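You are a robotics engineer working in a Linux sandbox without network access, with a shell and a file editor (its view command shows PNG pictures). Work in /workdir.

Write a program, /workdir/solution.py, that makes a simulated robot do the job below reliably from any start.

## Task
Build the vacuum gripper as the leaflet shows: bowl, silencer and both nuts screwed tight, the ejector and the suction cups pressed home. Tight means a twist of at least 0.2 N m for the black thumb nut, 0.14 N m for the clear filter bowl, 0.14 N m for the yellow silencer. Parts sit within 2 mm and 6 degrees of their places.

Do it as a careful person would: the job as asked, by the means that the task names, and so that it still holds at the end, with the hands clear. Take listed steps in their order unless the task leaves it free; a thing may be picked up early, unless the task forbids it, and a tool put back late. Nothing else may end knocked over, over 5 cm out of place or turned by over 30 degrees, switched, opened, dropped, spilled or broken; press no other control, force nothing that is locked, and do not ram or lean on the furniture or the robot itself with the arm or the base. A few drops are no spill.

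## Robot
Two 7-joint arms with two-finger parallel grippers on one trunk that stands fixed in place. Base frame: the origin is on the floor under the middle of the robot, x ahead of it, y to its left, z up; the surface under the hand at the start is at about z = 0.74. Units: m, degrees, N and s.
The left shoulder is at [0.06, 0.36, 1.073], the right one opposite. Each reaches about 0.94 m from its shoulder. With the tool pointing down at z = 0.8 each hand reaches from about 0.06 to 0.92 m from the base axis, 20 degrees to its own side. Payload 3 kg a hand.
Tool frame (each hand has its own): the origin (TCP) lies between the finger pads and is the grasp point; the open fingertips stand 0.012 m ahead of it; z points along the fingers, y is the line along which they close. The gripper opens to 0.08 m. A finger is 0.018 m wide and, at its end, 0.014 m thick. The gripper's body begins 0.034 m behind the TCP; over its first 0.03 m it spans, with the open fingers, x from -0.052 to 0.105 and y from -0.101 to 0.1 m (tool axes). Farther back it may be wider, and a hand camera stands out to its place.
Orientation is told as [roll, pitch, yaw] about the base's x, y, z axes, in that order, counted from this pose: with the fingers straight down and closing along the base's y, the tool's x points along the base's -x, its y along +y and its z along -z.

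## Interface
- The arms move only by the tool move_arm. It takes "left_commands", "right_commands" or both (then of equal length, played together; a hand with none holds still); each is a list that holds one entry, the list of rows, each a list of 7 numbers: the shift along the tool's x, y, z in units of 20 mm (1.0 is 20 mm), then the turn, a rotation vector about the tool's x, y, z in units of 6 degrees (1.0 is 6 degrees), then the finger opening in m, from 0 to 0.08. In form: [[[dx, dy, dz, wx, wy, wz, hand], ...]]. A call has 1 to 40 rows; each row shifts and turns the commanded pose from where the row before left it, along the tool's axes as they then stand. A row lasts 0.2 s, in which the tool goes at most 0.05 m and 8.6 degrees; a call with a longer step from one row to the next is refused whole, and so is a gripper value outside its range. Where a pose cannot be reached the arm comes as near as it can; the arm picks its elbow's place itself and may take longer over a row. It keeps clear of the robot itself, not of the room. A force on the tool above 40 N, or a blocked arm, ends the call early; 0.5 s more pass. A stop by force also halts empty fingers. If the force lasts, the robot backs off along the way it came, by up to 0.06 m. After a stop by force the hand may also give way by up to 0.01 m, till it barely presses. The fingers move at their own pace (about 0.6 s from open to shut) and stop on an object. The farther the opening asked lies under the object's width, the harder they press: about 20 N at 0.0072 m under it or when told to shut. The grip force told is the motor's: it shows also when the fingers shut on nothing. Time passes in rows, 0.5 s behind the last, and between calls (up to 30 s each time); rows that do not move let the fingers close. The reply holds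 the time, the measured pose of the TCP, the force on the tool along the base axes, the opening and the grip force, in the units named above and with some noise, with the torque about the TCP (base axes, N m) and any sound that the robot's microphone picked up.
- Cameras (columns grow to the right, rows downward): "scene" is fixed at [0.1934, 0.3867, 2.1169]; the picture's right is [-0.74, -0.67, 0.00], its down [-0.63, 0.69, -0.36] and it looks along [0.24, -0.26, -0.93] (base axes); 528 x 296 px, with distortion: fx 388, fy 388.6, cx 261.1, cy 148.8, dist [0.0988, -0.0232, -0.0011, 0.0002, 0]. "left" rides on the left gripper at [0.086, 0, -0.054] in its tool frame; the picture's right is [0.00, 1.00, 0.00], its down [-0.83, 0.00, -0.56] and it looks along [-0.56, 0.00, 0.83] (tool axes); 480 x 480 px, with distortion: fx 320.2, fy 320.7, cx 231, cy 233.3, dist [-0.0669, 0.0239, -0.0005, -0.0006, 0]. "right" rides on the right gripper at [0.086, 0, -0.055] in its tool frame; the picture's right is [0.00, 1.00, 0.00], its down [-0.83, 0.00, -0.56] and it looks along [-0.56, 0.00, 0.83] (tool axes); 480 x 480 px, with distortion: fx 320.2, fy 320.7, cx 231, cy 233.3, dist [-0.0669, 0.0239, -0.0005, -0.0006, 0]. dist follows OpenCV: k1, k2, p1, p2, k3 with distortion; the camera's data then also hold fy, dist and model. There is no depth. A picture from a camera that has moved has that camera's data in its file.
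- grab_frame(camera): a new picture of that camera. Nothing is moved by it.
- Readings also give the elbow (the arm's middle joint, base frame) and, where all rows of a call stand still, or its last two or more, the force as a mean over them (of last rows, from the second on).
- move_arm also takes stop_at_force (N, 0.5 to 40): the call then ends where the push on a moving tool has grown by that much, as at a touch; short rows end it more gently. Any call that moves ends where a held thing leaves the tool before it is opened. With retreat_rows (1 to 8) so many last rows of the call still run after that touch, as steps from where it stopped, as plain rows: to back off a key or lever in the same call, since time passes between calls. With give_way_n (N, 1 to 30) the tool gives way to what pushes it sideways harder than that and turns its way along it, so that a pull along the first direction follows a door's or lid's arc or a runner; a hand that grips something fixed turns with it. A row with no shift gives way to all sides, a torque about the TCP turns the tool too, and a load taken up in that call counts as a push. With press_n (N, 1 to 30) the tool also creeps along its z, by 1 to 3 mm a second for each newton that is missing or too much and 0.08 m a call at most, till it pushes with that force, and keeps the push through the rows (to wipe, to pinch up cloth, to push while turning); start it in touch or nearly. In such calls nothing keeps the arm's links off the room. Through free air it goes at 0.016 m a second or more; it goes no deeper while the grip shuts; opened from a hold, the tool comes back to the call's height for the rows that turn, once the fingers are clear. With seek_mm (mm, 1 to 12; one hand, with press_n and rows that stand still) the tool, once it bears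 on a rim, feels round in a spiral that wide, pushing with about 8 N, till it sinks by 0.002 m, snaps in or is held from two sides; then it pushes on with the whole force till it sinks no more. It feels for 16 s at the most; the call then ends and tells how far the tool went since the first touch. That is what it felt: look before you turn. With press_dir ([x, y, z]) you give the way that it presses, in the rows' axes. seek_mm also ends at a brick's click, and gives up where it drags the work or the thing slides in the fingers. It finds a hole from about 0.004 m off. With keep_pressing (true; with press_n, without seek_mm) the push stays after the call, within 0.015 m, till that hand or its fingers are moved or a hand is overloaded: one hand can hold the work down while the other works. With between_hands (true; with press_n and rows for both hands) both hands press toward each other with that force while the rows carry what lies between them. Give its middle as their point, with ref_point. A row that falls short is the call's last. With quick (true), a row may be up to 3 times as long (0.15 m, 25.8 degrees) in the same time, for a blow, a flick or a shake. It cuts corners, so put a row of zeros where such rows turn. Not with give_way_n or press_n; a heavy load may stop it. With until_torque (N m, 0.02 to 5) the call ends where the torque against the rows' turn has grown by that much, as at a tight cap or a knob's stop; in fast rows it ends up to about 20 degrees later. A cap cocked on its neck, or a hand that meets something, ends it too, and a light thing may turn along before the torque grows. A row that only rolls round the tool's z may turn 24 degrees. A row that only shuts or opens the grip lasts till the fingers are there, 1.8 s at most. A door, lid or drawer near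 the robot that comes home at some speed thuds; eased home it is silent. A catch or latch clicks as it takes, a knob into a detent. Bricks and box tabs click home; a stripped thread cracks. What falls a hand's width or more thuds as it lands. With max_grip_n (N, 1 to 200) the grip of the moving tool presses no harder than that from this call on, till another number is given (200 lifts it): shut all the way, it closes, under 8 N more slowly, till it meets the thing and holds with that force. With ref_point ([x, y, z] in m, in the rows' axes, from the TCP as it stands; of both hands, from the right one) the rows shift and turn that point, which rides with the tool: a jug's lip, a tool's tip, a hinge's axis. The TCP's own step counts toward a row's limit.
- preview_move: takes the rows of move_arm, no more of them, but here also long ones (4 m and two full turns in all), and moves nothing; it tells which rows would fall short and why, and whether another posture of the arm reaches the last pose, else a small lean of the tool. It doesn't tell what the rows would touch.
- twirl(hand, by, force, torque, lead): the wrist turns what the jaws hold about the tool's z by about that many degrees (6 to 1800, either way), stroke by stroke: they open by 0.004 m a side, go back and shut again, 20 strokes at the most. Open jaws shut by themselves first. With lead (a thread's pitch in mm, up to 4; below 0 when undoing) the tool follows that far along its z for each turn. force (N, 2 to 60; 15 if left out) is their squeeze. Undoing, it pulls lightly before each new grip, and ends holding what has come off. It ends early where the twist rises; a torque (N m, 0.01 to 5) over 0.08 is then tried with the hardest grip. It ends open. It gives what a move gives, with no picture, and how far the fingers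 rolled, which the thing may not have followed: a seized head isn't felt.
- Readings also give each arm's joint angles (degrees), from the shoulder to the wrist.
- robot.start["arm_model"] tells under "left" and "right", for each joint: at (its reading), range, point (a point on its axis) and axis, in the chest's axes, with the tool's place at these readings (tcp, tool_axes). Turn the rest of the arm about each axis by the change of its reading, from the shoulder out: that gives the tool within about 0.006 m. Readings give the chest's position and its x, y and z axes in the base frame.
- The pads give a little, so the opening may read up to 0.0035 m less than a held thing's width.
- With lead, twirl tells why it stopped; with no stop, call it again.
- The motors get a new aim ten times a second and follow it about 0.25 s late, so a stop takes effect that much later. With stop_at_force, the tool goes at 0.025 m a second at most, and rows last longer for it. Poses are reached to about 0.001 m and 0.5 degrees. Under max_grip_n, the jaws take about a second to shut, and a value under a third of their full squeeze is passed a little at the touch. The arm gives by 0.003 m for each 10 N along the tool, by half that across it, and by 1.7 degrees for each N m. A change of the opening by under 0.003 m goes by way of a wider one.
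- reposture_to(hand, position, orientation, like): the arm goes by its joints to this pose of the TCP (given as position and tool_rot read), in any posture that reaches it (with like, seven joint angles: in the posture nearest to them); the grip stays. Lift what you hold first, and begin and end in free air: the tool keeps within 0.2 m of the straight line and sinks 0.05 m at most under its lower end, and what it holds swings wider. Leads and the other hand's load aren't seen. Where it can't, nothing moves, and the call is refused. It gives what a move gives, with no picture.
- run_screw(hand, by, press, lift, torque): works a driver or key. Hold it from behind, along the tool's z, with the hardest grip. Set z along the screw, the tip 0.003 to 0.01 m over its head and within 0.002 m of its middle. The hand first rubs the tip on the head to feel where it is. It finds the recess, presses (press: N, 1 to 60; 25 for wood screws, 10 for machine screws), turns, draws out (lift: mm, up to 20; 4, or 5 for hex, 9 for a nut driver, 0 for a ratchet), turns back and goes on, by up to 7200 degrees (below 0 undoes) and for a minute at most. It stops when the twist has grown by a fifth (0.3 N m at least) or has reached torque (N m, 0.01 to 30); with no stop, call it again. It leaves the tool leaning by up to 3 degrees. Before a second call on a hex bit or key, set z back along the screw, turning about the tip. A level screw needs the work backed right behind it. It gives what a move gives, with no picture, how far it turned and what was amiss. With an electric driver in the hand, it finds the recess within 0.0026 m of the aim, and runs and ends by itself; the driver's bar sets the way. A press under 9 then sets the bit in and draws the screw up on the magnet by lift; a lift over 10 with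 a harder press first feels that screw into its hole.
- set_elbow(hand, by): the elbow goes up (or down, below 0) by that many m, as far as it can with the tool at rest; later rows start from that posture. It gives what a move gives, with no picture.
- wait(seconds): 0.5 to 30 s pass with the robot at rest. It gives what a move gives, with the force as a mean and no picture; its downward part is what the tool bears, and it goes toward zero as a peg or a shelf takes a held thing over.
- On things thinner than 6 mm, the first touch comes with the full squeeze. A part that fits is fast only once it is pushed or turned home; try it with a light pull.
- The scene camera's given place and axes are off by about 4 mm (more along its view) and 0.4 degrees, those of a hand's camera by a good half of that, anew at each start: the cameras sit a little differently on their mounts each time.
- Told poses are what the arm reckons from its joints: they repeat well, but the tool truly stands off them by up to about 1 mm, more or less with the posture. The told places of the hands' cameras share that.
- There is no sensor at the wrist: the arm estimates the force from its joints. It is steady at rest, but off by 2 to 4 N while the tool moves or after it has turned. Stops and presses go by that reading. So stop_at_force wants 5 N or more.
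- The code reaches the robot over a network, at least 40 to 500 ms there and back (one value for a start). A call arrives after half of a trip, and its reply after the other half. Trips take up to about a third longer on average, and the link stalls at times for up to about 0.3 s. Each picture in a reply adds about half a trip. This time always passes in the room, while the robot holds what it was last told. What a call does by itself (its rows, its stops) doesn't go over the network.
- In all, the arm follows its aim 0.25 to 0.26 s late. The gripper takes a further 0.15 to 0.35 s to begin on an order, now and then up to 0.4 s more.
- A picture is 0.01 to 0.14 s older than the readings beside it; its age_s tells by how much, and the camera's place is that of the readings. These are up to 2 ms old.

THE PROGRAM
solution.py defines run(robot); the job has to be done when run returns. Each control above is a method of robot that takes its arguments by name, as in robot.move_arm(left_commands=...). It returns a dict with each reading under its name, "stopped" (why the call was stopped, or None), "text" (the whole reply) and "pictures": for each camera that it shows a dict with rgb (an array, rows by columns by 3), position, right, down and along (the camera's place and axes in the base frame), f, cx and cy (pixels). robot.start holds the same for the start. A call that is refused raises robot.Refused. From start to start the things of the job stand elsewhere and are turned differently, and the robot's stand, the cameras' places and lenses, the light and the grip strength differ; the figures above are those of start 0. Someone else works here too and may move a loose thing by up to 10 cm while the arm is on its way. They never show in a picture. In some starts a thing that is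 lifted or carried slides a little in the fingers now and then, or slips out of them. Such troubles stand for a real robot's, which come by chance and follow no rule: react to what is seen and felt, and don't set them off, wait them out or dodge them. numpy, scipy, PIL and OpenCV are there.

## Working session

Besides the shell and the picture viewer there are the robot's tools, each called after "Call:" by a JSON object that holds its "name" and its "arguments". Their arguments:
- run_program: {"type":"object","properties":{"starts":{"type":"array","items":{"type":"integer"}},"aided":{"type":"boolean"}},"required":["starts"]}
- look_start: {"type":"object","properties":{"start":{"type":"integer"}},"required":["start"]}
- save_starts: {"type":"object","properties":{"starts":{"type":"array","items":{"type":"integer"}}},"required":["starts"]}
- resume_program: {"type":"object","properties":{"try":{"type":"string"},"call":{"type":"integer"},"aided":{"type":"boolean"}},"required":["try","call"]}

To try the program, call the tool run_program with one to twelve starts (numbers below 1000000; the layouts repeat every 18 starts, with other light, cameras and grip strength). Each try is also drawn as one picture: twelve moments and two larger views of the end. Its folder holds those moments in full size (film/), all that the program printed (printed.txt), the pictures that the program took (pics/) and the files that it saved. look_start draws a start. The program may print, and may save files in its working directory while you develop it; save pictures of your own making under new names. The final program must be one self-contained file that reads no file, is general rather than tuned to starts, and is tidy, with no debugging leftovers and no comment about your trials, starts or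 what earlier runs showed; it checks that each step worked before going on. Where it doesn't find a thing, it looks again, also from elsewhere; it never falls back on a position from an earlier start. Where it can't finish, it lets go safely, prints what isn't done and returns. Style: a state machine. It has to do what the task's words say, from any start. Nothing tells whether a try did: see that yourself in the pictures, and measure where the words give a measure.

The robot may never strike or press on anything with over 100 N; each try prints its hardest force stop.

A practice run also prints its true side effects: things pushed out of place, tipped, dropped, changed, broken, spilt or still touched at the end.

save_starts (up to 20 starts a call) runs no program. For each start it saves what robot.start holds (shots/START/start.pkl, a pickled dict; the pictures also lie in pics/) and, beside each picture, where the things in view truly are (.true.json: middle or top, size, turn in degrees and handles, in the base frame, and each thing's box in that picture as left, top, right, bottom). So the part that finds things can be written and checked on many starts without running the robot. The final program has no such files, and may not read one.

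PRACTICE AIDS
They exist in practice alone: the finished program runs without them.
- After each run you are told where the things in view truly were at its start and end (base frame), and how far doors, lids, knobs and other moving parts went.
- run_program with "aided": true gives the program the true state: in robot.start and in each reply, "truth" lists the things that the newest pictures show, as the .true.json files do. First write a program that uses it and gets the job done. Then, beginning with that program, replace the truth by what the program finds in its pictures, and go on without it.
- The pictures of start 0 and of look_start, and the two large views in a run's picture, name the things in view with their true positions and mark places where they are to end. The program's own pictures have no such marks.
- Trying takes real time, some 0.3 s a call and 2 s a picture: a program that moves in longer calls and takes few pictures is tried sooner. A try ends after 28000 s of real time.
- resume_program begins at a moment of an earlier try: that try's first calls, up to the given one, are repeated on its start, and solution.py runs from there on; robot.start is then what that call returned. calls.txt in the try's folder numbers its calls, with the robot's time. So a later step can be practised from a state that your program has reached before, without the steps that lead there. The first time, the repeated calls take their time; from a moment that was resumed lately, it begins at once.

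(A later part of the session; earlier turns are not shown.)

```bash
cd /workdir; cat src/b2_vision.py
```

```text
# ---------------------------------------------------------------- vision

def blur(image, sigma):
    return cv2.GaussianBlur(image, (0, 0), sigma)


def sample(image, pixels):
    pixels = np.float32(pixels)
    grid = pixels if pixels.ndim == 3 else pixels[None]
    values = cv2.remap(np.float32(image), grid, None, cv2.INTER_CUBIC)
    return values if pixels.ndim == 3 else values[0]


def colour_masks(rgb):
    """Sorts pixels by how they differ from the table around them, whatever the light and the cast."""
    level = np.log(blur(np.float32(rgb), 0.9) + 10)
    red, green, blue = cv2.split(level)
    tone = cv2.merge([red - green, blue - (red + green) / 2, level.max(axis=2)])
    coarse = cv2.resize(tone, None, fx=1 / 6, fy=1 / 6, interpolation=cv2.INTER_AREA)
    dull = (abs(coarse[..., 0]) < 0.3) & (coarse[..., 1] > -0.5) & (coarse[..., 2] > np.median(coarse[..., 2]) - 0.6)
    table = np.median(coarse[dull & (coarse[..., 1] <= np.percentile(coarse[dull, 1], 40))], axis=0)
    for _ in range(3):
        bare = np.float32(dull & (np.linalg.norm((coarse - table)[..., :2], axis=2) < 0.045))
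        table = (blur(coarse * bare[..., None], 5) + 0.01 * table) / (blur(bare, 5)[..., None] + 0.01)
    warm, cool, light = cv2.split(tone - cv2.resize(table, rgb.shape[1::-1]))
    masks = {"red": warm > 0.35, "blue": (cool > 0.45) & (warm < -0.35) & (light > -0.9),
             "yellow": (cool < -0.6) & (warm < 0.3)}
    masks["black"] = (light < -0.7) & ~np.any(list(masks.values()), axis=0)
    masks["pale"] = (cool > 0.06) & (cool < 0.4) & (abs(warm + 0.08) < 0.14) & ~masks["black"]
    masks["table"] = (abs(cool + 0.04) < 0.1) & (abs(warm) < 0.1) & ~masks["black"]
    return masks


def fingers(width):
    half = width / 2
    stations = ((-12, 0, 15), (5, 0, 15), (9, 8, 20), (25, 10, 28), (34, 0, 28))
    pieces = [Solid("pale", [(x, s * (half + y), z) for z, *ys in pair for y in ys for x in (-10.5, 10.5)])
              for s in BOTH for pair in zip(stations, stations[1:])]
    return Kind("fingers", [*pieces, brick("pale", (-24, 19), (-102, 102), (33, 50))])


def pads(width):
    """The outer edges of both finger pads, as the camera sees them."""
    corners = ((-8.75, 9.4, -9.7), (-8.75, 9.0, 5.0), (8.75, 7.75, 5.0))
    return Kind("pads", [Solid("black", [(x, s * (width / 2 + y), z) for x, y, z in corners for s in BOTH])])


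class View:
    """A picture of a hand camera."""

    def __init__(self, picture, hand, width, mount):
        self.hand, self.width = hand, width
        self.told_axes = np.array([picture["right"], picture["down"], picture["along"]], float).T
        self.focal = vec(picture["f"], picture.get("fy", picture["f"]))
        self.centre = vec(picture["cx"], picture["cy"])
        self.distortion = np.array(picture.get("dist", np.zeros(5)), float)
        self.eye, self.axes = self.camera(mount)
        rgb = np.asarray(picture["rgb"], np.uint8)
        self.size = vec(*rgb.shape[1::-1])
        self.masks = colour_masks(rgb)
        self.shades = blur(np.float32(cv2.cvtColor(rgb, cv2.COLOR_RGB2YCrCb)), 1.0) * np.float32((1, 2, 2))
        self.fingers = Thing(fingers(width), hand)

    def camera(self, mount):
        """Place and axes of the camera; `mount` is its place on the hand and its turn off the told axes."""
        return (self.hand.place(mount[:3]),
                self.told_axes @ Rotation.from_rotvec(mount[3:6], degrees=True).as_matrix())

    def project(self, points, mount=None):
        eye, axes = (self.eye, self.axes) if mount is None else self.camera(mount)
        x, y, depth = np.moveaxis((points - eye) @ axes, -1, 0)
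        x, y = x / np.maximum(depth, 5), y / np.maximum(depth, 5)
        k1, k2, p1, p2, k3 = self.distortion
        r = np.minimum(x * x + y * y, 2)
        gain = 1 + r * (k1 + r * (k2 + r * k3)) + 2 * (p1 * y + p2 * x)
        return np.stack([x * gain + p2 * r, y * gain + p1 * r], axis=-1) * self.focal + self.centre

    def onto(self, pixels, z):
        """Where the lines of sight through these pixels reach a height."""
        flat = ((pixels - self.centre) / self.focal).reshape(-1, 1, 2)
        flat = cv2.undistortPoints(flat, np.eye(3), self.distortion)[:, 0]
        rays = np.c_[flat, np.ones(len(flat))] @ self.axes.T
        return self.eye + rays * (z - self.eye[2]) / np.minimum(rays[:, 2:], -0.01)

    def shows(self, points, blockers=()):
        seen = np.all(abs(self.project(points) - self.size / 2) < self.size / 2 - 5, axis=1)
        for thing in blockers:
            if seen.any():
                seen[seen] = ~thing.hides(self.eye, points[seen])
        return seen


class Outline:
    """The visible outline of a thing in a view, and the edges that the picture has across it."""

    def __init__(self, view, thing, reach, blockers=()):
        self.view = view
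        points, tangents, colours = self.trace(view, thing)
        hand = () if thing.kind.name == "pads" else (view.fingers,)
        seen = view.shows(thing.pose.place(points), (thing, *hand, *blockers))
        self.share_seen = seen.mean()
        self.points, self.colours = points[seen], colours[seen]
        self.pixels = view.project(thing.pose.place(self.points))
        along = view.project(thing.pose.place(self.points + 0.01 * tangents[seen])) - self.pixels
        self.normals = along[:, ::-1] * (1, -1) / (np.linalg.norm(along, axis=1, keepdims=True) + 1e-9)
        self.offsets = np.arange(-reach, reach + 0.1, 0.5)
        self.edges = self.inside = self.outside = np.zeros((0, len(self.offsets)), bool)
        if seen.any():
            self.read_edges(reach)

    @staticmethod
    def trace(view, thing):
        points, tangents, colours = [], [], []
        for solid in (solid for solid in thing.kind.solids if solid.colour):
            pixels = np.float32(view.project(thing.pose.place(solid.corners)))
            loop = cv2.convexHull(pixels, returnPoints=False)[:, 0]
            loop = np.append(loop, loop[0])
            run = np.append(0, np.cumsum(np.linalg.norm(np.diff(pixels[loop], axis=0), axis=1).clip(1e-3, 600)))
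            steps = np.interp(np.arange(0, run[-1], 2 + run[-1] / 200), run, np.arange(len(loop)))
            first, sides = solid.corners[loop][steps.astype(int)], np.diff(solid.corners[loop], axis=0)
            tangents.append(sides[steps.astype(int)])
            points.append(first + (steps % 1)[:, None] * tangents[-1])
            colours += [solid.colour] * len(steps)
        return np.vstack(points), np.vstack(tangents), np.array(colours)

    def read_edges(self, reach):
        offsets = np.arange(-reach - 3, reach + 3.1, 0.5)
        across = self.pixels[:, None] + offsets[:, None] * self.normals[:, None]
        shades = sample(self.view.shades, across)
        slope = np.linalg.norm(shades[:, 6:-4] - shades[:, 4:-6], axis=2)
        slope, is_peak = slope[:, 1:-1], (slope[:, 1:-1] > slope[:, :-2]) & (slope[:, 1:-1] >= slope[:, 2:])
        own = np.zeros(across.shape[:2], bool)
        for colour in set(self.colours):
            own[self.colours == colour] = sample(self.view.masks[colour], across[self.colours == colour]) > 0.5
        self.inside, self.outside = own[:, 1:-11], own[:, 12:]
        in_picture = np.all(abs(across[:, 6:-6] - self.view.size / 2) < self.view.size / 2 - 4, axis=2)
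        strength = slope ** 2 / (slope ** 2 + 16) * (1 + slope / 40)
        self.edges = is_peak * in_picture * strength * np.where(self.inside, 1, 0.15) * np.where(self.outside, 0.3, 1)

    def across(self, pixels):
        """How far these pixels lie outside the traced ones."""
        return np.sum((pixels - self.pixels) * self.normals, axis=1)

    @property
    def support(self):
        """For each point: does a patch of the thing's colour end here?"""
        return (self.edges * (self.inside & ~self.outside))[:, abs(self.offsets) <= 1.5].max(axis=1) > 0.1


def pull_onto_edges(outlines, moved, spread):
    """The change that lays the outlines on the edges; `moved(change)` tells how far it moves each point."""
    edges, offsets = np.vstack([outline.edges for outline in outlines]), outlines[0].offsets
    slopes = [100 * moved(0.01 * change) for change in np.diag(spread)]
    slopes = np.array([*slopes, np.full(len(edges), 0.1)]).T
    change = np.zeros(slopes.shape[1])
    for width in np.geomspace(offsets[-1] / 1.5, 0.8, 12):
        pull = edges * np.exp(-0.5 * ((offsets - (slopes @ change)[:, None]) / width) ** 2)
        mass = pull.sum(axis=1) + 1e-9
        weighted = slopes.T * mass / (mass + 0.5)
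        change = np.linalg.solve(weighted @ slopes + 4 * np.eye(len(change)), weighted @ (pull @ offsets / mass))
    return change[:-1] * spread


def nudged(pose, change):
    return Pose(pose.at + change[:3], pose.yaw + change[3], pose.tilt + change[4])


def fit(thing, views, spread, blockers=(), reach=12):
    """The thing, moved onto its outline in the views. `spread` is the leeway in x, y, z, yaw and tilt."""
    for reach in (reach, 4):
        outlines, pose = [Outline(view, thing, reach, blockers) for view in views], thing.pose

        def moved(change):
            return np.concatenate([o.across(o.view.project(nudged(pose, change).place(o.points))) for o in outlines])

        thing = Thing(thing.kind, nudged(pose, pull_onto_edges(outlines, moved, spread)))
    return thing


def likeness(thing, view, blockers=()):
    """The share of its outline that the picture bears out, less if little of it is in sight."""
    outline = Outline(view, thing, 2, blockers)
    return outline.support.sum() / (len(outline.points) + 8)


def calibrate(views, mount, landmark=None):
    """The camera's mount, from the hand's own pads and from a thing that all views show."""
    def shown(view):
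        return [Thing(pads(view.width), view.hand)] + [landmark] * (landmark is not None)

    for reach in (8 if landmark else 24, 4):
        traced = [(thing, Outline(view, thing, reach)) for view in views for thing in shown(view)]

        def moved(change):
            poses = [nudged(thing.pose, change[6:] * (thing is landmark)) for thing, _ in traced]
            return np.concatenate([o.across(o.view.project(pose.place(o.points), mount + change[:6]))
                                   for pose, (_, o) in zip(poses, traced)])

        turn = 0.3 if landmark else 0
        change = pull_onto_edges([o for _, o in traced], moved, (8, 8, 8, turn, turn, turn, 3, 3, 1, 2, 0))
        mount = mount + change[:6]
        landmark = landmark and Thing(landmark.kind, nudged(landmark.pose, change[6:]))
        for view in views:
            view.eye, view.axes = view.camera(mount)
    return mount


def patch(pixels):
    """Area and middle of the convex patch around these pixels."""
    moments = cv2.moments(cv2.convexHull(np.float32(pixels)))
    return moments["m00"], vec(moments["m10"], moments["m01"]) / (moments["m00"] + 1e-9)


def guesses(view, kind, contour, toppled):
    """The poses on the table in which a thing would cover about this patch."""
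    area, middle = patch(contour)
    ground = view.onto(contour, 15)
    length = bearing(np.linalg.svd(ground - ground.mean(axis=0), full_matrices=False)[2][0])
    for yaw, tilt in kind.stances(length, toppled):
        pose = kind.resting(view.onto(middle, kind.height / 2)[0], yaw, tilt)
        own_area, own_middle = patch(view.project(pose.place(kind.corners)))
        if 0.55 * own_area < area < 1.9 * own_area:
            seen, own = view.onto(np.array([middle, own_middle]), Thing(kind, pose).middle[2])
            yield Thing(kind, pose.shifted(seen - own))


def sightings(view, kind, toppled=False):
    """Things of this kind on the table in one picture, each with its likeness."""
    mask = cv2.morphologyEx(np.uint8(view.masks[kind.colour]), cv2.MORPH_OPEN, np.ones((3, 3)))
    for contour in cv2.findContours(mask, cv2.RETR_EXTERNAL, cv2.CHAIN_APPROX_NONE)[0]:
        around = cv2.drawContours(np.zeros_like(mask), [contour], 0, 1, 12) > mask
        if len(contour) < 20 or view.masks["table"][around].mean() < 0.25:
            continue
        fits = [fit(guess, [view], (8, 8, 1, 15 if kind.period or guess.pose.tilt % 180 else 0, 0), reach=8)
                for guess in guesses(view, kind, contour[:, 0], toppled)]
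        if fits:
            yield max(((likeness(thing, view), thing) for thing in fits), key=lambda pair: pair[0])


def find(views, kind, toppled=False):
    """Things of this kind that the pictures show, the surest first."""
    seen = sorted((pair for view in views for pair in sightings(view, kind, toppled) if pair[0] > 0.45),
                  key=lambda pair: -pair[0])
    votes = {}
    for score, thing in seen:
        same = next((other for other in votes if apart(other.middle, thing.middle) < kind.span / 2), thing)
        votes[same] = votes.get(same, 0) + score ** 3
    return sorted(votes, key=votes.get, reverse=True)


class Table:
    """Where the pictures show bare table, and where the leaflet and the wall stand."""
    CELL = 5.0
    CORNER = vec(100, -800, 0)

    def __init__(self, views):
        cells = self.CORNER + self.CELL * np.moveaxis(np.mgrid[:240, :340, :1], 0, -1).reshape(-1, 3)
        seen, bare = np.zeros((2, len(cells)))
        for view in views:
            shown = view.shows(cells, [view.fingers])
            column, row = view.project(cells[shown]).round().astype(int).T
            seen[shown] += 1
            bare[shown] += view.masks["table"][row, column]
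        seen, bare = seen.reshape(240, 340), bare.reshape(240, 340)
        bare = cv2.morphologyEx(np.uint8(bare > 0.2 * seen), cv2.MORPH_OPEN, np.ones((3, 3)))
        _, labels, sizes, _ = cv2.connectedComponentsWithStats(bare)
        bare = np.uint8(labels == 1 + sizes[1:, cv2.CC_STAT_AREA].argmax())
        self.leaflet = self.find_leaflet(np.float32(np.where(bare, 1, -np.sign(seen))))
        self.right_edge = self.CORNER[1] + self.CELL * np.flatnonzero(bare.sum(axis=0) > 10)[0]
        top = cv2.morphologyEx(bare, cv2.MORPH_CLOSE, np.ones((35, 35)), borderValue=0)
        self.margins = self.CELL * cv2.distanceTransform(top, cv2.DIST_L2, 5)

    def find_leaflet(self, bareness):
        around = self.CELL * np.moveaxis(np.mgrid[-55:56, -55:56, :1], 0, -1)[:, :, 0]
        best = []
        for yaw in range(-30, 31):
            x, y, _ = np.moveaxis(Pose(vec(0, 0, 0), yaw).local(around), -1, 0)
            outside = np.maximum(-x, abs(y) - 210)
            match = cv2.filter2D(bareness, -1, (outside / self.CELL).clip(-1, 1) * (abs(outside) < 35) * (x < 90))
            cell = np.unravel_index(match.argmax(), match.shape)
            best.append((match.max(), yaw, self.CORNER + self.CELL * vec(*cell, 0)))
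        _, yaw, at = max(best)
        return Thing(LEAFLET, Pose(at, yaw))

    def margin(self, points):
        """How far these places are from the table's edge or the leaflet."""
        cells = ((np.atleast_2d(points) - self.CORNER) / self.CELL)[:, 1::-1]
        return sample(self.margins, cells)
```

```bash
cd /workdir; cat src/c_arm.py; cat dev/exp1.py
```

```text
# ---------------------------------------------------------------- arms

TOOL_AXES = np.diag([-1.0, 1.0, -1.0])      # the robot's tool axes in a hand's frame
TIP = 12.0                                  # the fingertips stand this far under the TCP
PAD = 4.0                                   # the middle of the pads does
HAND_BOXES = (((-19, -102, 33), (19, 102, 147)),    # palm
              ((27, -17, 43), (52, 17, 82)),        # box on its back
              ((-106, -17, 46), (-28, 17, 98)),     # camera
              ((-44, -44, 92), (44, 44, 295)))      # wrist
ARM_SPAN = 700.0                            # shoulder to wrist, with the elbow still a little bent
SQUEEZE = 30                                # N


class Blocked(Exception):
    """A move was ended early, by a force or by a thing leaving the fingers."""


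def hand_boxes(opening):
    """The room that a hand takes up, in its own frame."""
    half, boxes = opening / 2, list(HAND_BOXES)
    for inner, outer, low, high in ((0, 15, -TIP, 6), (4, 21, 6, 16), (10, 27, 16, 33)):
        boxes.append(((-10, half + inner, low), (10, half + outer, high)))
        boxes.append(((-10, -half - outer, low), (10, -half - inner, high)))
    return boxes


class Arm:
    """One arm: keeps its commanded pose and turns paths into rows."""

    def __init__(self, robot, side):
        self.robot, self.side = robot, side
        self.sign = 1 if side == "left" else -1
        start = robot.start
        shoulder = np.array(start["arm_model"][side]["point"][1]) @ np.array(start["chest axes"])
        self.shoulder = from_base(start["chest position"] + shoulder)
        self.rest = Pose(vec(340, self.shoulder[1] + 40 * (1 + self.sign), 280))
        self.reply = start
        self.opening = min(80.0, self.width)
        self.aim = self.aim_axes = None
        self.adopt_reading()

    def reading(self, name):
        return np.array(self.reply[f"{self.side}_{name}"], float)

    @property
    def at(self):
        return from_base(self.reading("position"))

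    @property
    def axes(self):
        return Rotation.from_euler("xyz", self.reading("tool_rot"), degrees=True).as_matrix()

    @property
    def pose(self):
        _, tilt, yaw = self.reading("tool_rot")
        return self.unwound(Pose(self.at, yaw, tilt))

    @property
    def width(self):
        return 1000 * float(self.reading("gripper_width"))

    @property
    def force(self):
        return self.reading("ft_force")

    @property
    def twist(self):
        return self.reading("torque")[2]

    def heard(self, *sounds):
        return any(sound in str(self.reply.get("heard", "")) for sound in sounds)

    def adopt_reading(self):
        self.aim, self.aim_axes = self.pose, self.axes

    def outward(self, at):
        """Yaw of the line from the shoulder to a place."""
        return bearing(at - self.shoulder)

    def wrist_turn(self, pose):
        """How far the last joint stands from the middle of its range."""
        return wrap(pose.yaw - self.outward(pose.at) + 45 * self.sign)

    def unwound(self, pose):
        """The same pose, its yaw counted the way round that the wrist can go."""
        return replace(pose, yaw=wrap(pose.yaw, self.outward(pose.at) - 45 * self.sign))

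    def stretch(self, pose):
        """Distance from the shoulder to the wrist joint."""
        x, y, z = pose.local(self.shoulder)
        return np.hypot(np.hypot(x, y) - 88, z - 207)

    def reaches(self, pose, spare=0.0):
        return 250 <= self.stretch(pose) <= ARM_SPAN - spare and abs(self.wrist_turn(pose)) <= 145

    def row(self, pose):
        """The row that takes the commanded pose to `pose`."""
        before, after = self.aim_axes @ TOOL_AXES, pose.axes @ TOOL_AXES
        shift = (pose.at - self.aim.at) @ before / 20
        spin = Rotation.from_matrix(before.T @ after).as_rotvec(degrees=True) / 6
        self.aim, self.aim_axes = pose, pose.axes
        return [round(float(value), 6) for value in (*shift, *spin, self.opening / 1000)]

    def line(self, goal, step=36.0, swing=8.0):
        """Rows along a straight line, none longer than `step` mm and `swing` degrees."""
        start = self.aim
        turn = np.hypot(goal.yaw - start.yaw, goal.tilt - start.tilt)
        count = max(1, int(np.ceil(max(np.linalg.norm(goal.at - start.at) / step, turn / swing))))
        return [self.row(start.toward(goal, (i + 1) / count)) for i in range(count)]

    def roll(self, by):
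        return self.line(self.aim.turned(by), swing=23.9)

    def still(self, count=1):
        return [self.row(self.aim) for _ in range(count)]

    def jaws(self, opening):
        self.opening = opening
        return self.still()

    def play(self, rows, **options):
        for first in range(0, len(rows), 40):
            commands = {f"{self.side}_commands": [rows[first:first + 40]]}
            self.reply = self.robot.move_arm(**commands, **options)
            short = [str(why) for name, why in self.reply.items() if "out of reach" in name]
            if self.reply["stopped"] or short:
                self.adopt_reading()
                raise Blocked(self.reply["stopped"] or short[0])

    def move(self, *goals, step=36.0, settle=0):
        rows = [row for goal in goals for row in self.line(self.unwound(goal), step)]
        self.play(rows + self.still(settle))

    def centre(self, goal, step=12.0):
        """Goes to a pose in free air and trims away what the joints' friction leaves over."""
        self.move(goal, step=step, settle=1)
        for _ in range(4):
            miss = (goal.at - self.at) * (1, 1, 0)
            if np.linalg.norm(miss) < 0.35:
                break
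            self.move(self.aim.shifted(0.8 * miss), settle=1)
        self.aim = replace(self.aim, at=self.at)

    def lower(self, z, force=8.0, step=1.5):
        """Goes straight down to a height or to a touch; tells whether it touched."""
        goal = self.aim.at_height(z)
        try:
            self.play(self.line(goal, step), stop_at_force=force)
        except Blocked as stop:
            if "as was asked" not in str(stop):
                raise
            self.aim, self.aim_axes = goal.at_height(self.at[2]), goal.axes
            return True
        return False

    def open(self, opening):
        self.play(self.jaws(opening))

    def shut(self):
        self.play(self.jaws(0), max_grip_n=SQUEEZE)

import pickle
SCREW=True
KINDS={ # name: dia, height, grasp h, entry, rest, seat
 'filter':('element',12,48,44,38,12),'bowl':('bowl',26,36,32,60,35),'ejector':('ejector',12,48,44,38,12),'silencer':('silencer',26,46,40,60,35),
 'bar':('bar',20,27,15,53,30),'nut':('nut',25,16,15,53,46),'cup':('cup',30,24,17,57,47),'body':('body',40,53,22,0,0)}
def block(pose,a,b,h,z0=0):
    g=lambda l,u:np.linspace(l,u,int((u-l)/6)+2)
    return pose.place(list(product(g(-a/2,a/2),g(-b/2,b/2),g(z0,h)[-2:])))
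class Exp:
    def __init__(s,robot):
        s.r=robot; s.L=Arm(robot,'left'); s.R=Arm(robot,'right'); s.n=0; s.world=[]
    def other(s,a): return s.R if a is s.L else s.L
    def shot(s,a,tag,cam=None,**extra):
        r=s.r.grab_frame(camera=a.side); d=dict(r['pictures'][a.side]); d['truth']=r['truth']; d['side']=a.side; d.update(extra)
        d['read']={k:v for k,v in a.reply.items() if k not in('pictures','truth','arm_model')}
        pickle.dump(d,open('%03d_%s.pkl'%(s.n,tag),'wb')); s.n+=1
        return r['truth']
    def pose(s,t):
        y=t['yaw']+(90 if 'bar' in t['name'] else 0)
        return Pose(vec(*(1000*np.array(t['centre'][:2])),0),y)
    def near(s,tr,name,at): return min((t for t in tr if name in t['name']),key=lambda t:np.linalg.norm(from_base(t['centre'])-at))
    def cloud(s,t):
        p=s.pose(t); n=t['name']; a,b,h=np.array(t['size'])*1000
        if 'leaf' in n: return p.place([(x,-97+z*.51,z) for x in range(-210,211,10) for z in range(0,266,10)])
        if 'bar' in n: return block(p,140,20,27)
        if 'body' in n: return np.vstack([block(p,184,40,76 if s.built>1 else 60),block(p,120,96,6)]+[block(p.shifted(p.axes[:,0]*x),30,150,71) for x in(-76,76) if s.built>4])
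        return block(p,a,b,h)
    def log(s,a,tag,name=None):
        x=''
        if name:
            try:
                t=s.near(a.reply['truth'],name,a.at); B=s.near(a.reply['truth'],'body',a.at)
                x='| %s rel %s foot %.0f yaw %d tilt %d body %s %d t%d'%(name,s.pose(B).local(from_base(t['centre']))[:2].round(1),t['foot_top_z'][0]*1000-740,wrap(t['yaw']-B['yaw']),t['tilt'],B['centre'][:2],B['yaw'],B['tilt'])
            except ValueError: pass
        print(tag,a.side[0],a.reply['t'],a.at.round(1),'F',a.force,'Tz',a.twist,'w %.1f g %.0f'%(a.width,a.reading('gripper_force')),a.reply.get('heard',''),x)
    def plan(s,t,kind):
        _,d,h,gh,*_=KINDS[kind]; p=s.pose(t)
        pts=np.vstack([s.cloud(u) for u in s.world if u is not t]); pts=pts[apart(pts,p.at)<200]
        best=None
        for a in(s.L,s.R):
            for yaw in ((p.yaw,p.yaw+180) if kind in('bar','body') else range(0,360,15)):
                for tilt in(0,-6,-12,-18,-24,-30):
                    for off in((35,-35) if kind=='bar' else (0,)):
                        hand=Pose(p.at+heading(yaw)*off+UP*(gh-PAD+abs(tilt)*.08),yaw,tilt); hand=a.unwound(hand.shifted(hand.axes[:,2]*PAD))
                        if not a.reaches(hand): continue
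                        q=hand.local(pts); room=min(box_distance(q,*b).min(initial=99) for b in hand_boxes(d+16))
                        cost=abs(tilt)*3+abs(wrap(yaw-a.outward(p.at)+a.sign*20))*.1+a.stretch(hand)*.03+max(0,12-room)**2+(off<0)*10
                        if best is None or cost<best[0]: best=(cost,a,hand,room)
        print('PLAN',kind,best[1].side,best[2].at.round(),best[2].yaw,best[2].tilt,'room',round(best[3]))
        return best[1:3]
    def park(s,a):
        if apart(a.aim.at,a.rest.at)>5: a.move(a.aim.at_height(max(a.aim.at[2],150)),a.rest)
    def pick(s,kind):
        name,d,h,gh,*_=KINDS[kind]; t=[t for t in s.world if name in t['name']][0]
        for tries in range(4):
            a,hand=s.plan(t,kind); s.arm=a; s.park(s.other(a)); a.opening=d+16
            side=-70*np.sign(a.wrist_turn(hand)) if hand.tilt==0 else 0
            a.move(a.aim.at_height(max(140,a.aim.at[2])),hand.at_height(140).turned(side),settle=3)
            tr=s.shot(a,kind+'_far')
            a.move(hand.at_height(140),hand.at_height(85),settle=3)
            tr=s.shot(a,kind+'_near')
            u=s.near(tr,name,from_base(t['centre'])); moved=np.linalg.norm(np.subtract(u['centre'],t['centre']))>.004; 
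            if moved: print('MOVED',t['centre'],u['centre'],u['tilt'])
            t.update(u)
            if not moved: break
        a.centre(hand); a.shut(); s.log(a,'grip')
        hold=Pose(a.pose.local(s.pose(t).at)*(1,0,1),0,-hand.tilt)
        s.shot(a,kind+'_grip')
        if kind!='body': s.world.remove(t)
        return a,hold
    def look_body(s,a,tag):
        tr=s.shot(a,tag); s.bt.update(s.near(tr,'body',a.at)); s.body=s.pose(s.bt); return tr
    def workyaw(s,a): return wrap(s.body.yaw,-90*a.sign,180)
    def place_body(s):
        pts=[(s.cloud(u),10 if 'stand' in u['name'] else 25) for u in s.world if u is not s.bt]; best=None
        cands=sorted((apart(vec(x,y),s.body.at)+abs(wrap(yaw-s.body.yaw,0,180))+.5*abs(yaw-90),x,y,yaw) for x in range(int(s.near(s.world,'stand',UP)['centre'][0]*1000)-225,660,10) for y in range(-60,200,10) for yaw in range(70,111,10))
        for c,x,y,yaw in cands:
            p=Pose(vec(x,y,0),wrap(yaw,s.body.yaw,180))
            if all(a.stretch(Pose(p.place((i*76,j*60,60))))<690 for a in(s.L,s.R) for i in(-1,1) for j in(-1,1)) and all(box_distance(p.local(q)[:,:2],(-92,-75),(92,75)).min()>m for q,m in pts): break
        print('BODY to',p.at,p.yaw)
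        a,hold=s.pick('body'); g=Pose(p.at,a.aim.yaw+p.yaw-s.body.yaw).hand_for(hold)
        a.move(a.aim.shifted(UP*64),g.shifted(UP*64),g.shifted(UP*8),step=20); a.move(g,step=3); s.log(a,'body down','body'); a.open(56); a.move(g.at_height(120),settle=3); s.look_body(a,'body_placed')
    def insert(s,kind,x,y=0):
        name,d,h,gh,entry,rest=KINDS[kind]
        a,hold=s.pick(kind)
        def goal(z):
            yaw=s.workyaw(a)
            if kind=='bar': yaw=wrap(s.body.yaw+90,0,180)
            if kind=='cup': yaw=-a.sign*30 
            return Pose(s.body.place((x,y,z)),yaw).hand_for(hold)
        a.move(a.aim.shifted(UP*92),goal(92),step=30,settle=3); tr=s.look_body(a,kind+'_high')
        a.move(goal(entry+12),step=15,settle=3); tr=s.look_body(a,kind+'_hover'); s.log(a,'hover',name)
        t=s.near(tr,name,a.at); print('   in-hand change',(a.pose.local(vec(*np.array(t['centre'][:2])*1000,t['foot_top_z'][0]*1000-740))-hold.at).round(1),t['tilt'])
        a.centre(goal(entry+3),step=4); s.log(a,'entry',name)
        end=goal(rest).at[2]
        if kind!='cup': a.lower(end-3); s.log(a,'lowered %.1f'%(a.at[2]-end),name)
        if kind in('cup','ejector'):
            p0=a.aim; snapped=False
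            for i in range(20):
                z=a.aim.at[2]-2; lag=max(0,a.at[2]-z-1)
                a.move(p0.at_height(z).shifted(-heading(a.outward(a.at))*0.35*lag)); s.log(a,'  press %.1f'%(a.at[2]-end),name)
                if a.force[2]>25 or snapped or a.at[2]<end-3: break
                snapped=a.heard('snap','click')
            a.move(p0.at_height(a.at[2]))
        a.open(a.width+9); a.move(a.aim.at_height(105),step=15,settle=3); s.look_body(a,kind+'_done'); s.log(a,'done',name)
        return a
    def screw(s,kind,x,pitch,turns,half):
        name,d,h,gh,entry,rest=KINDS[kind]
        a=s.L if s.body.place((x,0,0))[1]>s.body.at[1] else s.R; o=s.other(a)
        out=lambda arm:-heading(s.workyaw(arm))
        pts=np.vstack([s.cloud(u) for u in s.world if u is not s.bt])
        def stud(tilt): 
            p=Pose(s.body.place((-np.sign(x)*76,0,50 if kind=='nut' else 45)),s.workyaw(o),tilt); return p.shifted(p.axes[:,2]*(8 if kind=='nut' else 5))
        for tilt in ((-28,) if kind=='nut' else (-42,-36,-30,-25)):
            if min(box_distance(stud(tilt).local(pts),*b).min() for b in hand_boxes(40))>6: break
        if apart(a.aim.at,s.body.at)<250: a.move(a.aim.at_height(110),Pose(s.body.at+out(a)*130+UP*110,s.workyaw(a)))
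        o.opening=40; o.move(o.aim.at_height(max(110,o.aim.at[2])),Pose(stud(0).at_height(110).at,s.workyaw(o)),settle=2); s.look_body(o,'holder')
        o.move(stud(tilt).at_height(90)); o.centre(stud(tilt)); o.shut(); s.log(o,'hold %d %s'%(tilt,o.reading('joint angles')),name)
        top=Pose(s.body.place((x,0,rest+gh)),s.workyaw(a)); a.opening=34
        a.move(top.at_height(110),settle=2); s.look_body(a,'turner')
        top=Pose(s.body.place((x,0,rest+gh+1.5*(kind=='nut'))),s.workyaw(a))
        a.centre(top); top=a.aim.at_height(top.at[2]); print('   allow',a.reply[a.side+" joints allow a turn about the tool's z of"])
        a.play(a.roll(half),max_grip_n=200); free=int(turns*360/(2*half))-1; rows=[]; w=24 if kind=='nut' else 25.5
        for i in range(free+6):
            z=top.at[2]-min(pitch*turns,pitch*i*2*half/360)
            if i: rows+=a.jaws(w+7)+a.line(a.aim.at_height(z).turned(2*half),swing=23.9)
            rows+=a.jaws(w-5 if i<free else 0)+a.line(a.aim.shifted(-UP*(1.5 if i<3 else .3)).turned(-2*half),swing=23.9)
            if i>=free-1 or i%3==2:
                a.play(rows,**({'max_grip_n':SQUEEZE} if i>=free else {})); rows=[]; o.reply=a.reply; s.log(a,'  s%d hF %.1f'%(i,np.cross(out(o),o.force)[2]),name)
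        a.play(a.jaws(34)+a.roll(half)); a.move(top.at_height(105),settle=2); s.look_body(a,kind+'_screwed'); s.log(a,'screwed',name); a.move(top.at_height(110).shifted(out(a)*100))
        o.open(40); o.move(o.aim.at_height(90),Pose(o.aim.at_height(110).at,o.aim.yaw))
    def run(s):
        s.built=0
        for x,pitch,yl,yr in [(620,5,200,-300),(620,5,480,-50),(360,12,170,-300),(360,12,420,-50)]:
            for a,y in((s.L,yl),(s.R,yr)) if yl>300 else ((s.R,yr),(s.L,yl)):
                a.move(Pose(vec(x+80,y,285),0,pitch))
                for t in s.r.grab_frame(camera=a.side)['truth']+s.r.start['truth']:
                    if not any(t['name']==u['name'] and np.linalg.norm(np.subtract(t['centre'],u['centre']))<0.01 for u in s.world): s.world.append(t)
        print('world',len(s.world)); s.bt=s.near(s.world,'body',UP); s.body=s.pose(s.bt)
        s.place_body()
        steps=[('filter',-24,0),('bowl',-24,0),('ejector',24,0),('silencer',24,0),('bar',-76,0),('bar',76,0),('nut',-76,0),('nut',76,0)]+[('cup',x,y) for x in(-76,76) for y in(-60,60)]
        for kind,x,y in steps:
            for k in range(3):
                try: s.insert(kind,x,y); break
                except Blocked as e:
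                    a=s.arm; print('TROUBLE',kind,e); s.log(a,'at',KINDS[kind][0]); a.move(a.aim.at_height(160),settle=8); tr=s.shot(a,'lost'); t=s.near(tr,KINDS[kind][0],a.at); print(t)
                    if t['tilt']>5: raise
                    s.world.insert(0,t)
            s.built+=1
            if not SCREW: continue
            if kind in('bowl','silencer'): s.screw(kind,x,1.6,3.0,47)
            if kind=='nut': s.screw(kind,x,1,6.1,59)
        for a in (s.L,s.R): s.park(a)
def run(robot):
    e=Exp(robot)
    try: e.run()
    except Blocked as x:
        print('BLOCKED',x)
        for a in(e.L,e.R): e.log(a,'at'); e.shot(a,'blocked')
    print('\n'*2500)
```

```bash
cd /workdir; cat dev/v.py; cat dev/t6.py; cat dev/t8.py; cat dev/t7.py; cat dev/mont.py; cat dev/layouts.py; ls runs/018_start41 | head -100
```

```text
import pickle,glob,sys,time,os
sys.path.insert(0,'/workdir/dev')
for _f in ('a_geom','b1_things','b2_vision'): exec(compile(open('/workdir/src/%s.py'%_f).read(),'/workdir/src/%s.py'%_f,'exec'))
from mont import mont
np.set_printoptions(suppress=True,precision=2,linewidth=200)
KN={'body':BODY,'element':FILTER,'bowl':BOWL,'ejector':EJECTOR,'silencer':SILENCER,'bar':BAR,'nut':NUT,'cup':CUP,'stand':STAND}
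def true_thing(t):
    for n,k in KN.items():
        if n in t['name']:
            return Thing(k,Pose(vec(t['centre'][0]*1000,t['centre'][1]*1000,t['foot_top_z'][0]*1000-740),t['yaw']+(90 if k in(BAR,STAND) else 0)))
M0=vec(-85.7,0,54.3,0,0,0)
def load(f,mount=M0):
    d=pickle.load(open(f,'rb')); side=d.get('side') or {'l':'left','r':'right'}[f[-5]]; r=d['read']
    rot=r[side+'_tool_rot']
    v=View(d,Pose(from_base(r[side+'_position']),rot[2],rot[1],rot[0]),r[side+'_gripper_width']*1000,mount[side] if isinstance(mount,dict) else mount)
    v.d=d; v.side=side; v.f=f; v.truth=[x for x in map(true_thing,d.get('truth',[])) if x]
    return v
def draw(v,things,scale=3,crop=None,blockers=()):
    im=cv2.resize(v.d['rgb'][...,::-1],None,fx=scale,fy=scale,interpolation=cv2.INTER_CUBIC)
    for t in things:
        o=Outline(v,t,3,blockers)
        for p,s in zip(o.pixels,o.support): cv2.circle(im,tuple(int(x) for x in np.round((p+.5)*scale-.5)),1,(0,255,0) if s else (255,0,255),-1)
    if crop:
        c=v.project(things[0].middle); im=cv2.getRectSubPix(im,(crop,crop),tuple(float(x) for x in np.round(c*scale)))
    return im
exec(open('dev/v.py').read())
lay=pickle.load(open('dev/layouts.pkl','rb')); MM=[]
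for s in map(int,sys.argv[1:]):
    t0=time.process_time()
    vs=[load(f) for f in sorted(glob.glob('runs/01[34]_start%d/s??.pkl'%s))]
    for side in('left','right'): MM.append(calibrate([v for v in vs if v.side==side],M0)-M0)
    t1=time.process_time(); T=Table(vs); t2=time.process_time()
    tr=lay[s%18]; lf=[t for t in tr if 'leaf' in t['name']][0]; lp=Pose(vec(*np.array(lf['centre'][:2])*1000,0),lf['yaw']+90)
    out='%d leaf %s %.0f edge %.0f |'%(s,lp.local(T.leaflet.pose.at)[:2].round()+(97,0),T.leaflet.pose.yaw-lp.yaw,T.right_edge)
    tr=[x for x in map(true_thing,tr) if x]
    for n,k in KN.items():
        F=find(vs,k); G=[t for t in tr if t.kind is k]
        e=[min((apart(f.middle,g.middle) for f in F[:len(G)]),default=999) for g in G]
        ye=max(abs(wrap(min(F,key=lambda f:apart(f.middle,g.middle)).pose.yaw-g.pose.yaw,0,k.period)) for g in G) if k.period and F else 0
        out+=' %s %.1f%s%s'%(n[:3],max(e),'/%.0f'%ye if k.period else '','(%+d)'%(len(F)-len(G)) if len(F)!=len(G) else '')
    print(out,'| %.1f %.1f %.1f'%(t1-t0,t2-t1,time.process_time()-t2),flush=True)
print(np.mean(MM,0),np.std(MM,0))
exec(open('dev/v.py').read())
M=pickle.load(open('dev/mounts.pkl','rb')); rng=np.random.default_rng(0)
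ST=[('filter',FILTER,-24,12,12),('bowl',BOWL,-24,35,30),('ejector',EJECTOR,24,12,12),('silencer',SILENCER,24,35,30),('bar',BAR,-76,30,30),('bar',BAR,76,30,30),('nut',NUT,-76,46,40),('nut',NUT,76,46,40)]
def assembly(n):
    S=list(BODY.solids)
    for _,k,x,_,z in ST[:n]:
        if k in(FILTER,EJECTOR) and n>ST.index([s for s in ST if s[1] is k][0])+1: continue
        S+=[Solid(s.colour if s.colour!='pale' else None,Pose(vec(x,0,z),90).place(s.corners)) for s in k.solids]
    return Kind('body',S)
def edgy(t,v,b):
    o=Outline(v,t,2,b); return (o.edges/np.where(o.inside,1,.15)/np.where(o.outside,.3,1))[:,abs(o.offsets)<=1].max(1).clip(0,1).mean()
for run in sys.argv[1:]:
    mt={s:M[run,s][:6]+M0 for s in('left','right')}
    out='';n=-1
    for f in sorted(glob.glob('runs/%s/0*.pkl'%run)):
        p=f[:-4].split('/')[-1].split('_')
        if p[-1] not in('high','done','screwed','holder'): continue
        v=load(f,mt)
        if p[-1]=='high': n+=1; print(out); out=p[1][:4]
        _,k,x,rest,seat=ST[n]; B=[t for t in v.truth if t.kind is BODY][0]; bl=[]
        if p[-1]=='high': bl=[min((t for t in v.truth if t.kind is k),key=lambda t:np.linalg.norm(t.middle-v.hand.at))]
        A=assembly(n); R=[fit(Thing(A,nudged(B.pose,rng.uniform(-3,3,5)*(1,1,0,.7,0))),[v],(4,4,.7,3,0),bl,reach=16) for _ in range(4)]
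        E=np.array([B.pose.local(r.pose.place((x,0,0)))-(x,0,0) for r in R]); b=R[0]
        out+=' |%s%s %s~%.1f %.2f'%(p[-1][:2],v.side[0].upper(),E.mean(0).round(1),np.ptp(E,axis=0).max(),likeness(b,v,bl))
        if p[-1]!='holder':
            z=seat if p[-1]=='screwed' else rest
            t=fit(Thing(k,Pose(b.pose.place((x,0,seat+2)),b.pose.yaw+90)),[v],(.2,.2,5,2*(k is BAR),0),[b]+bl)
            out+=' dz%.1f L%.2f'%(b.pose.local(t.pose.at)[2]-z,likeness(t,v,[b]+bl))+(' e%.2f'%edgy(t,v,[b]+bl) if k.colour=='pale' else '')
    print(out)
exec(open('dev/v.py').read())
M=pickle.load(open('dev/mounts.pkl','rb')); rng=np.random.default_rng(0)
KK={**KN,'filter':FILTER}
for run in sys.argv[1:]:
    mt={s:M[run,s][:6]+M0 for s in('left','right')}
    out=''
    for f in sorted(glob.glob('runs/%s/0*.pkl'%run)):
        p=f[:-4].split('/')[-1].split('_')
        if len(p)<3 or p[1]=='body': continue
        k=KK[p[1]]; v=load(f,mt)
        if p[2]=='far': print(out); out=p[1][:4]+' '+v.side[0]; continue
        if p[2]=='near':
            t=min((t for t in v.truth if t.kind is k),key=lambda t:apart(t.middle,v.hand.at)); part=fit(Thing(k,nudged(t.pose,rng.uniform(-3,3,5)*(1,1,0,1,0))),[v],(4,4,.5,4 if k.period else 0,0)); out+=' %.2f'%likeness(part,v); continue
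        if p[2]=='grip': hold=Pose(v.hand.local(part.pose.at)*(1,0,1),0,-v.hand.tilt)
        if p[2] in('grip','high','hover'):
            h0=Thing(k,v.hand.carrying(hold)); h=fit(Thing(k,nudged(h0.pose,np.r_[v.hand.axes@(rng.uniform(-2,2,3)*(1,0,1)),0,0])),[v],(3,3,3,0,4)); 
            out+=' |%s %s %.1f %.2f'%(p[2][:2],(v.hand.local(h.pose.at)-hold.at).round(1),h.pose.tilt-h0.pose.tilt,likeness(h,v))
    print(out)
import cv2, numpy as np, sys
def mont(ims, cols, out, scale=1.0):
    ims=[cv2.imread(i) if isinstance(i,str) else i for i in ims]
    h=max(i.shape[0] for i in ims); w=max(i.shape[1] for i in ims)
    rows=(len(ims)+cols-1)//cols
    M=np.zeros((rows*h,cols*w,3),np.uint8)
    for k,i in enumerate(ims):
        M[(k//cols)*h:(k//cols)*h+i.shape[0],(k%cols)*w:(k%cols)*w+i.shape[1]]=i
    if scale!=1: M=cv2.resize(M,None,fx=scale,fy=scale,interpolation=cv2.INTER_CUBIC if scale>1 else cv2.INTER_AREA)
    cv2.imwrite(out,M)
if __name__=='__main__':
    mont(sys.argv[4:],int(sys.argv[2]),sys.argv[1],float(sys.argv[3]))
import pickle,glob,json,numpy as np,cv2
L={}
for s in range(18,36):
    d=glob.glob(f'runs/01[34]_start{s}')[0]; things=[]
    srcs=[pickle.load(open(f,'rb'))['truth'] for f in sorted(glob.glob(d+'/s*.pkl'))]
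    for f in glob.glob(f'shots/{s-18}/pics/*.true.json'):
        j=json.load(open(f)); srcs.append(j if isinstance(j,list) else j.get('things') or list(j.values())[0])
    for tr in srcs:
        for t in tr:
            if not any(t['name']==u['name'] and np.linalg.norm(np.subtract(t['centre'],u['centre']))<0.01 for u in things): things.append(t)
    L[s-18]=things; print(s,len(things),[ (t['centre'],t['yaw']) for t in things if t['name']=='leaflet'])
pickle.dump(L,open('dev/layouts.pkl','wb'))
import sys; sys.path.insert(0,'dev'); from mont import mont
ims=[]
for k,things in L.items():
    S=380; im=np.full((300,400,3),235,np.uint8)
    px=lambda p:(int((0.6-p[1])*S),int((1.05-p[0])*S))
    def rect(t,a,b,col,dx=0):
        y=np.radians(t['yaw']); R=np.array([[np.cos(y),-np.sin(y)],[np.sin(y),np.cos(y)]])
        cv2.fillPoly(im,[np.array([px(t['centre'][:2]+R@[i*a/2,j*b/2]) for i,j in((1,1),(1,-1),(-1,-1),(-1,1))])],col)
    for t in things:
        n=t['name']
        if 'body' in n: rect(t,.12,.096,(160,160,160)); rect(t,.184,.04,(110,110,110))
        elif 'bar' in n: rect(t,.02,.14,(0,0,200))
        elif 'stand' in n: rect(t,*t['size'][:2],(0,0,0))
        elif 'leaf' in n: rect(t,*t['size'][:2],(255,255,255))
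        else: cv2.circle(im,px(t['centre']),int(t['size'][0]/2*S+1),{'white':(255,0,255),'black':(0,0,0),'blue':(255,80,0),'red':(0,0,255),'clear':(200,200,0),'yellow':(0,200,230)}[n.split()[0]],-1)
    cv2.circle(im,px((0.06,-0.36)),int(.78*S),(0,160,0)); cv2.circle(im,px((0.06,0.36)),int(.78*S),(0,160,0))
    cv2.putText(im,str(k),(5,20),0,0.7,(0,0,0),2); cv2.rectangle(im,(0,0),(399,299),(0,0,0)); ims.append(im)
mont(ims,4,'view/a.png')
000_body_far.pkl
001_body_near.pkl
002_body_grip.pkl
003_body_placed.pkl
004_filter_far.pkl
005_filter_near.pkl
006_filter_grip.pkl
007_filter_high.pkl
008_filter_hover.pkl
009_filter_done.pkl
010_bowl_far.pkl
011_bowl_near.pkl
012_bowl_grip.pkl
013_bowl_high.pkl
014_bowl_hover.pkl
015_bowl_done.pkl
016_holder.pkl
017_turner.pkl
018_bowl_screwed.pkl
019_ejector_far.pkl
020_ejector_near.pkl
021_ejector_grip.pkl
022_ejector_high.pkl
023_ejector_hover.pkl
024_ejector_done.pkl
025_silencer_far.pkl
026_silencer_near.pkl
027_silencer_grip.pkl
028_silencer_high.pkl
029_silencer_hover.pkl
030_silencer_done.pkl
031_holder.pkl
032_turner.pkl
033_silencer_screwed.pkl
034_bar_far.pkl
035_bar_near.pkl
036_bar_grip.pkl
037_bar_high.pkl
038_bar_hover.pkl
039_bar_done.pkl
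040_bar_far.pkl
041_bar_near.pkl
042_bar_grip.pkl
043_bar_high.pkl
044_bar_hover.pkl
045_bar_done.pkl
046_nut_far.pkl
047_nut_near.pkl
048_nut_grip.pkl
049_nut_high.pkl
050_nut_hover.pkl
051_nut_done.pkl
052_holder.pkl
053_turner.pkl
054_nut_screwed.pkl
055_nut_far.pkl
056_nut_near.pkl
057_nut_grip.pkl
058_nut_high.pkl
059_nut_hover.pkl
060_nut_done.pkl
061_holder.pkl
062_turner.pkl
063_blocked.pkl
064_blocked.pkl
calls.txt
film
film.png
pics
printed.txt
solution.py
```

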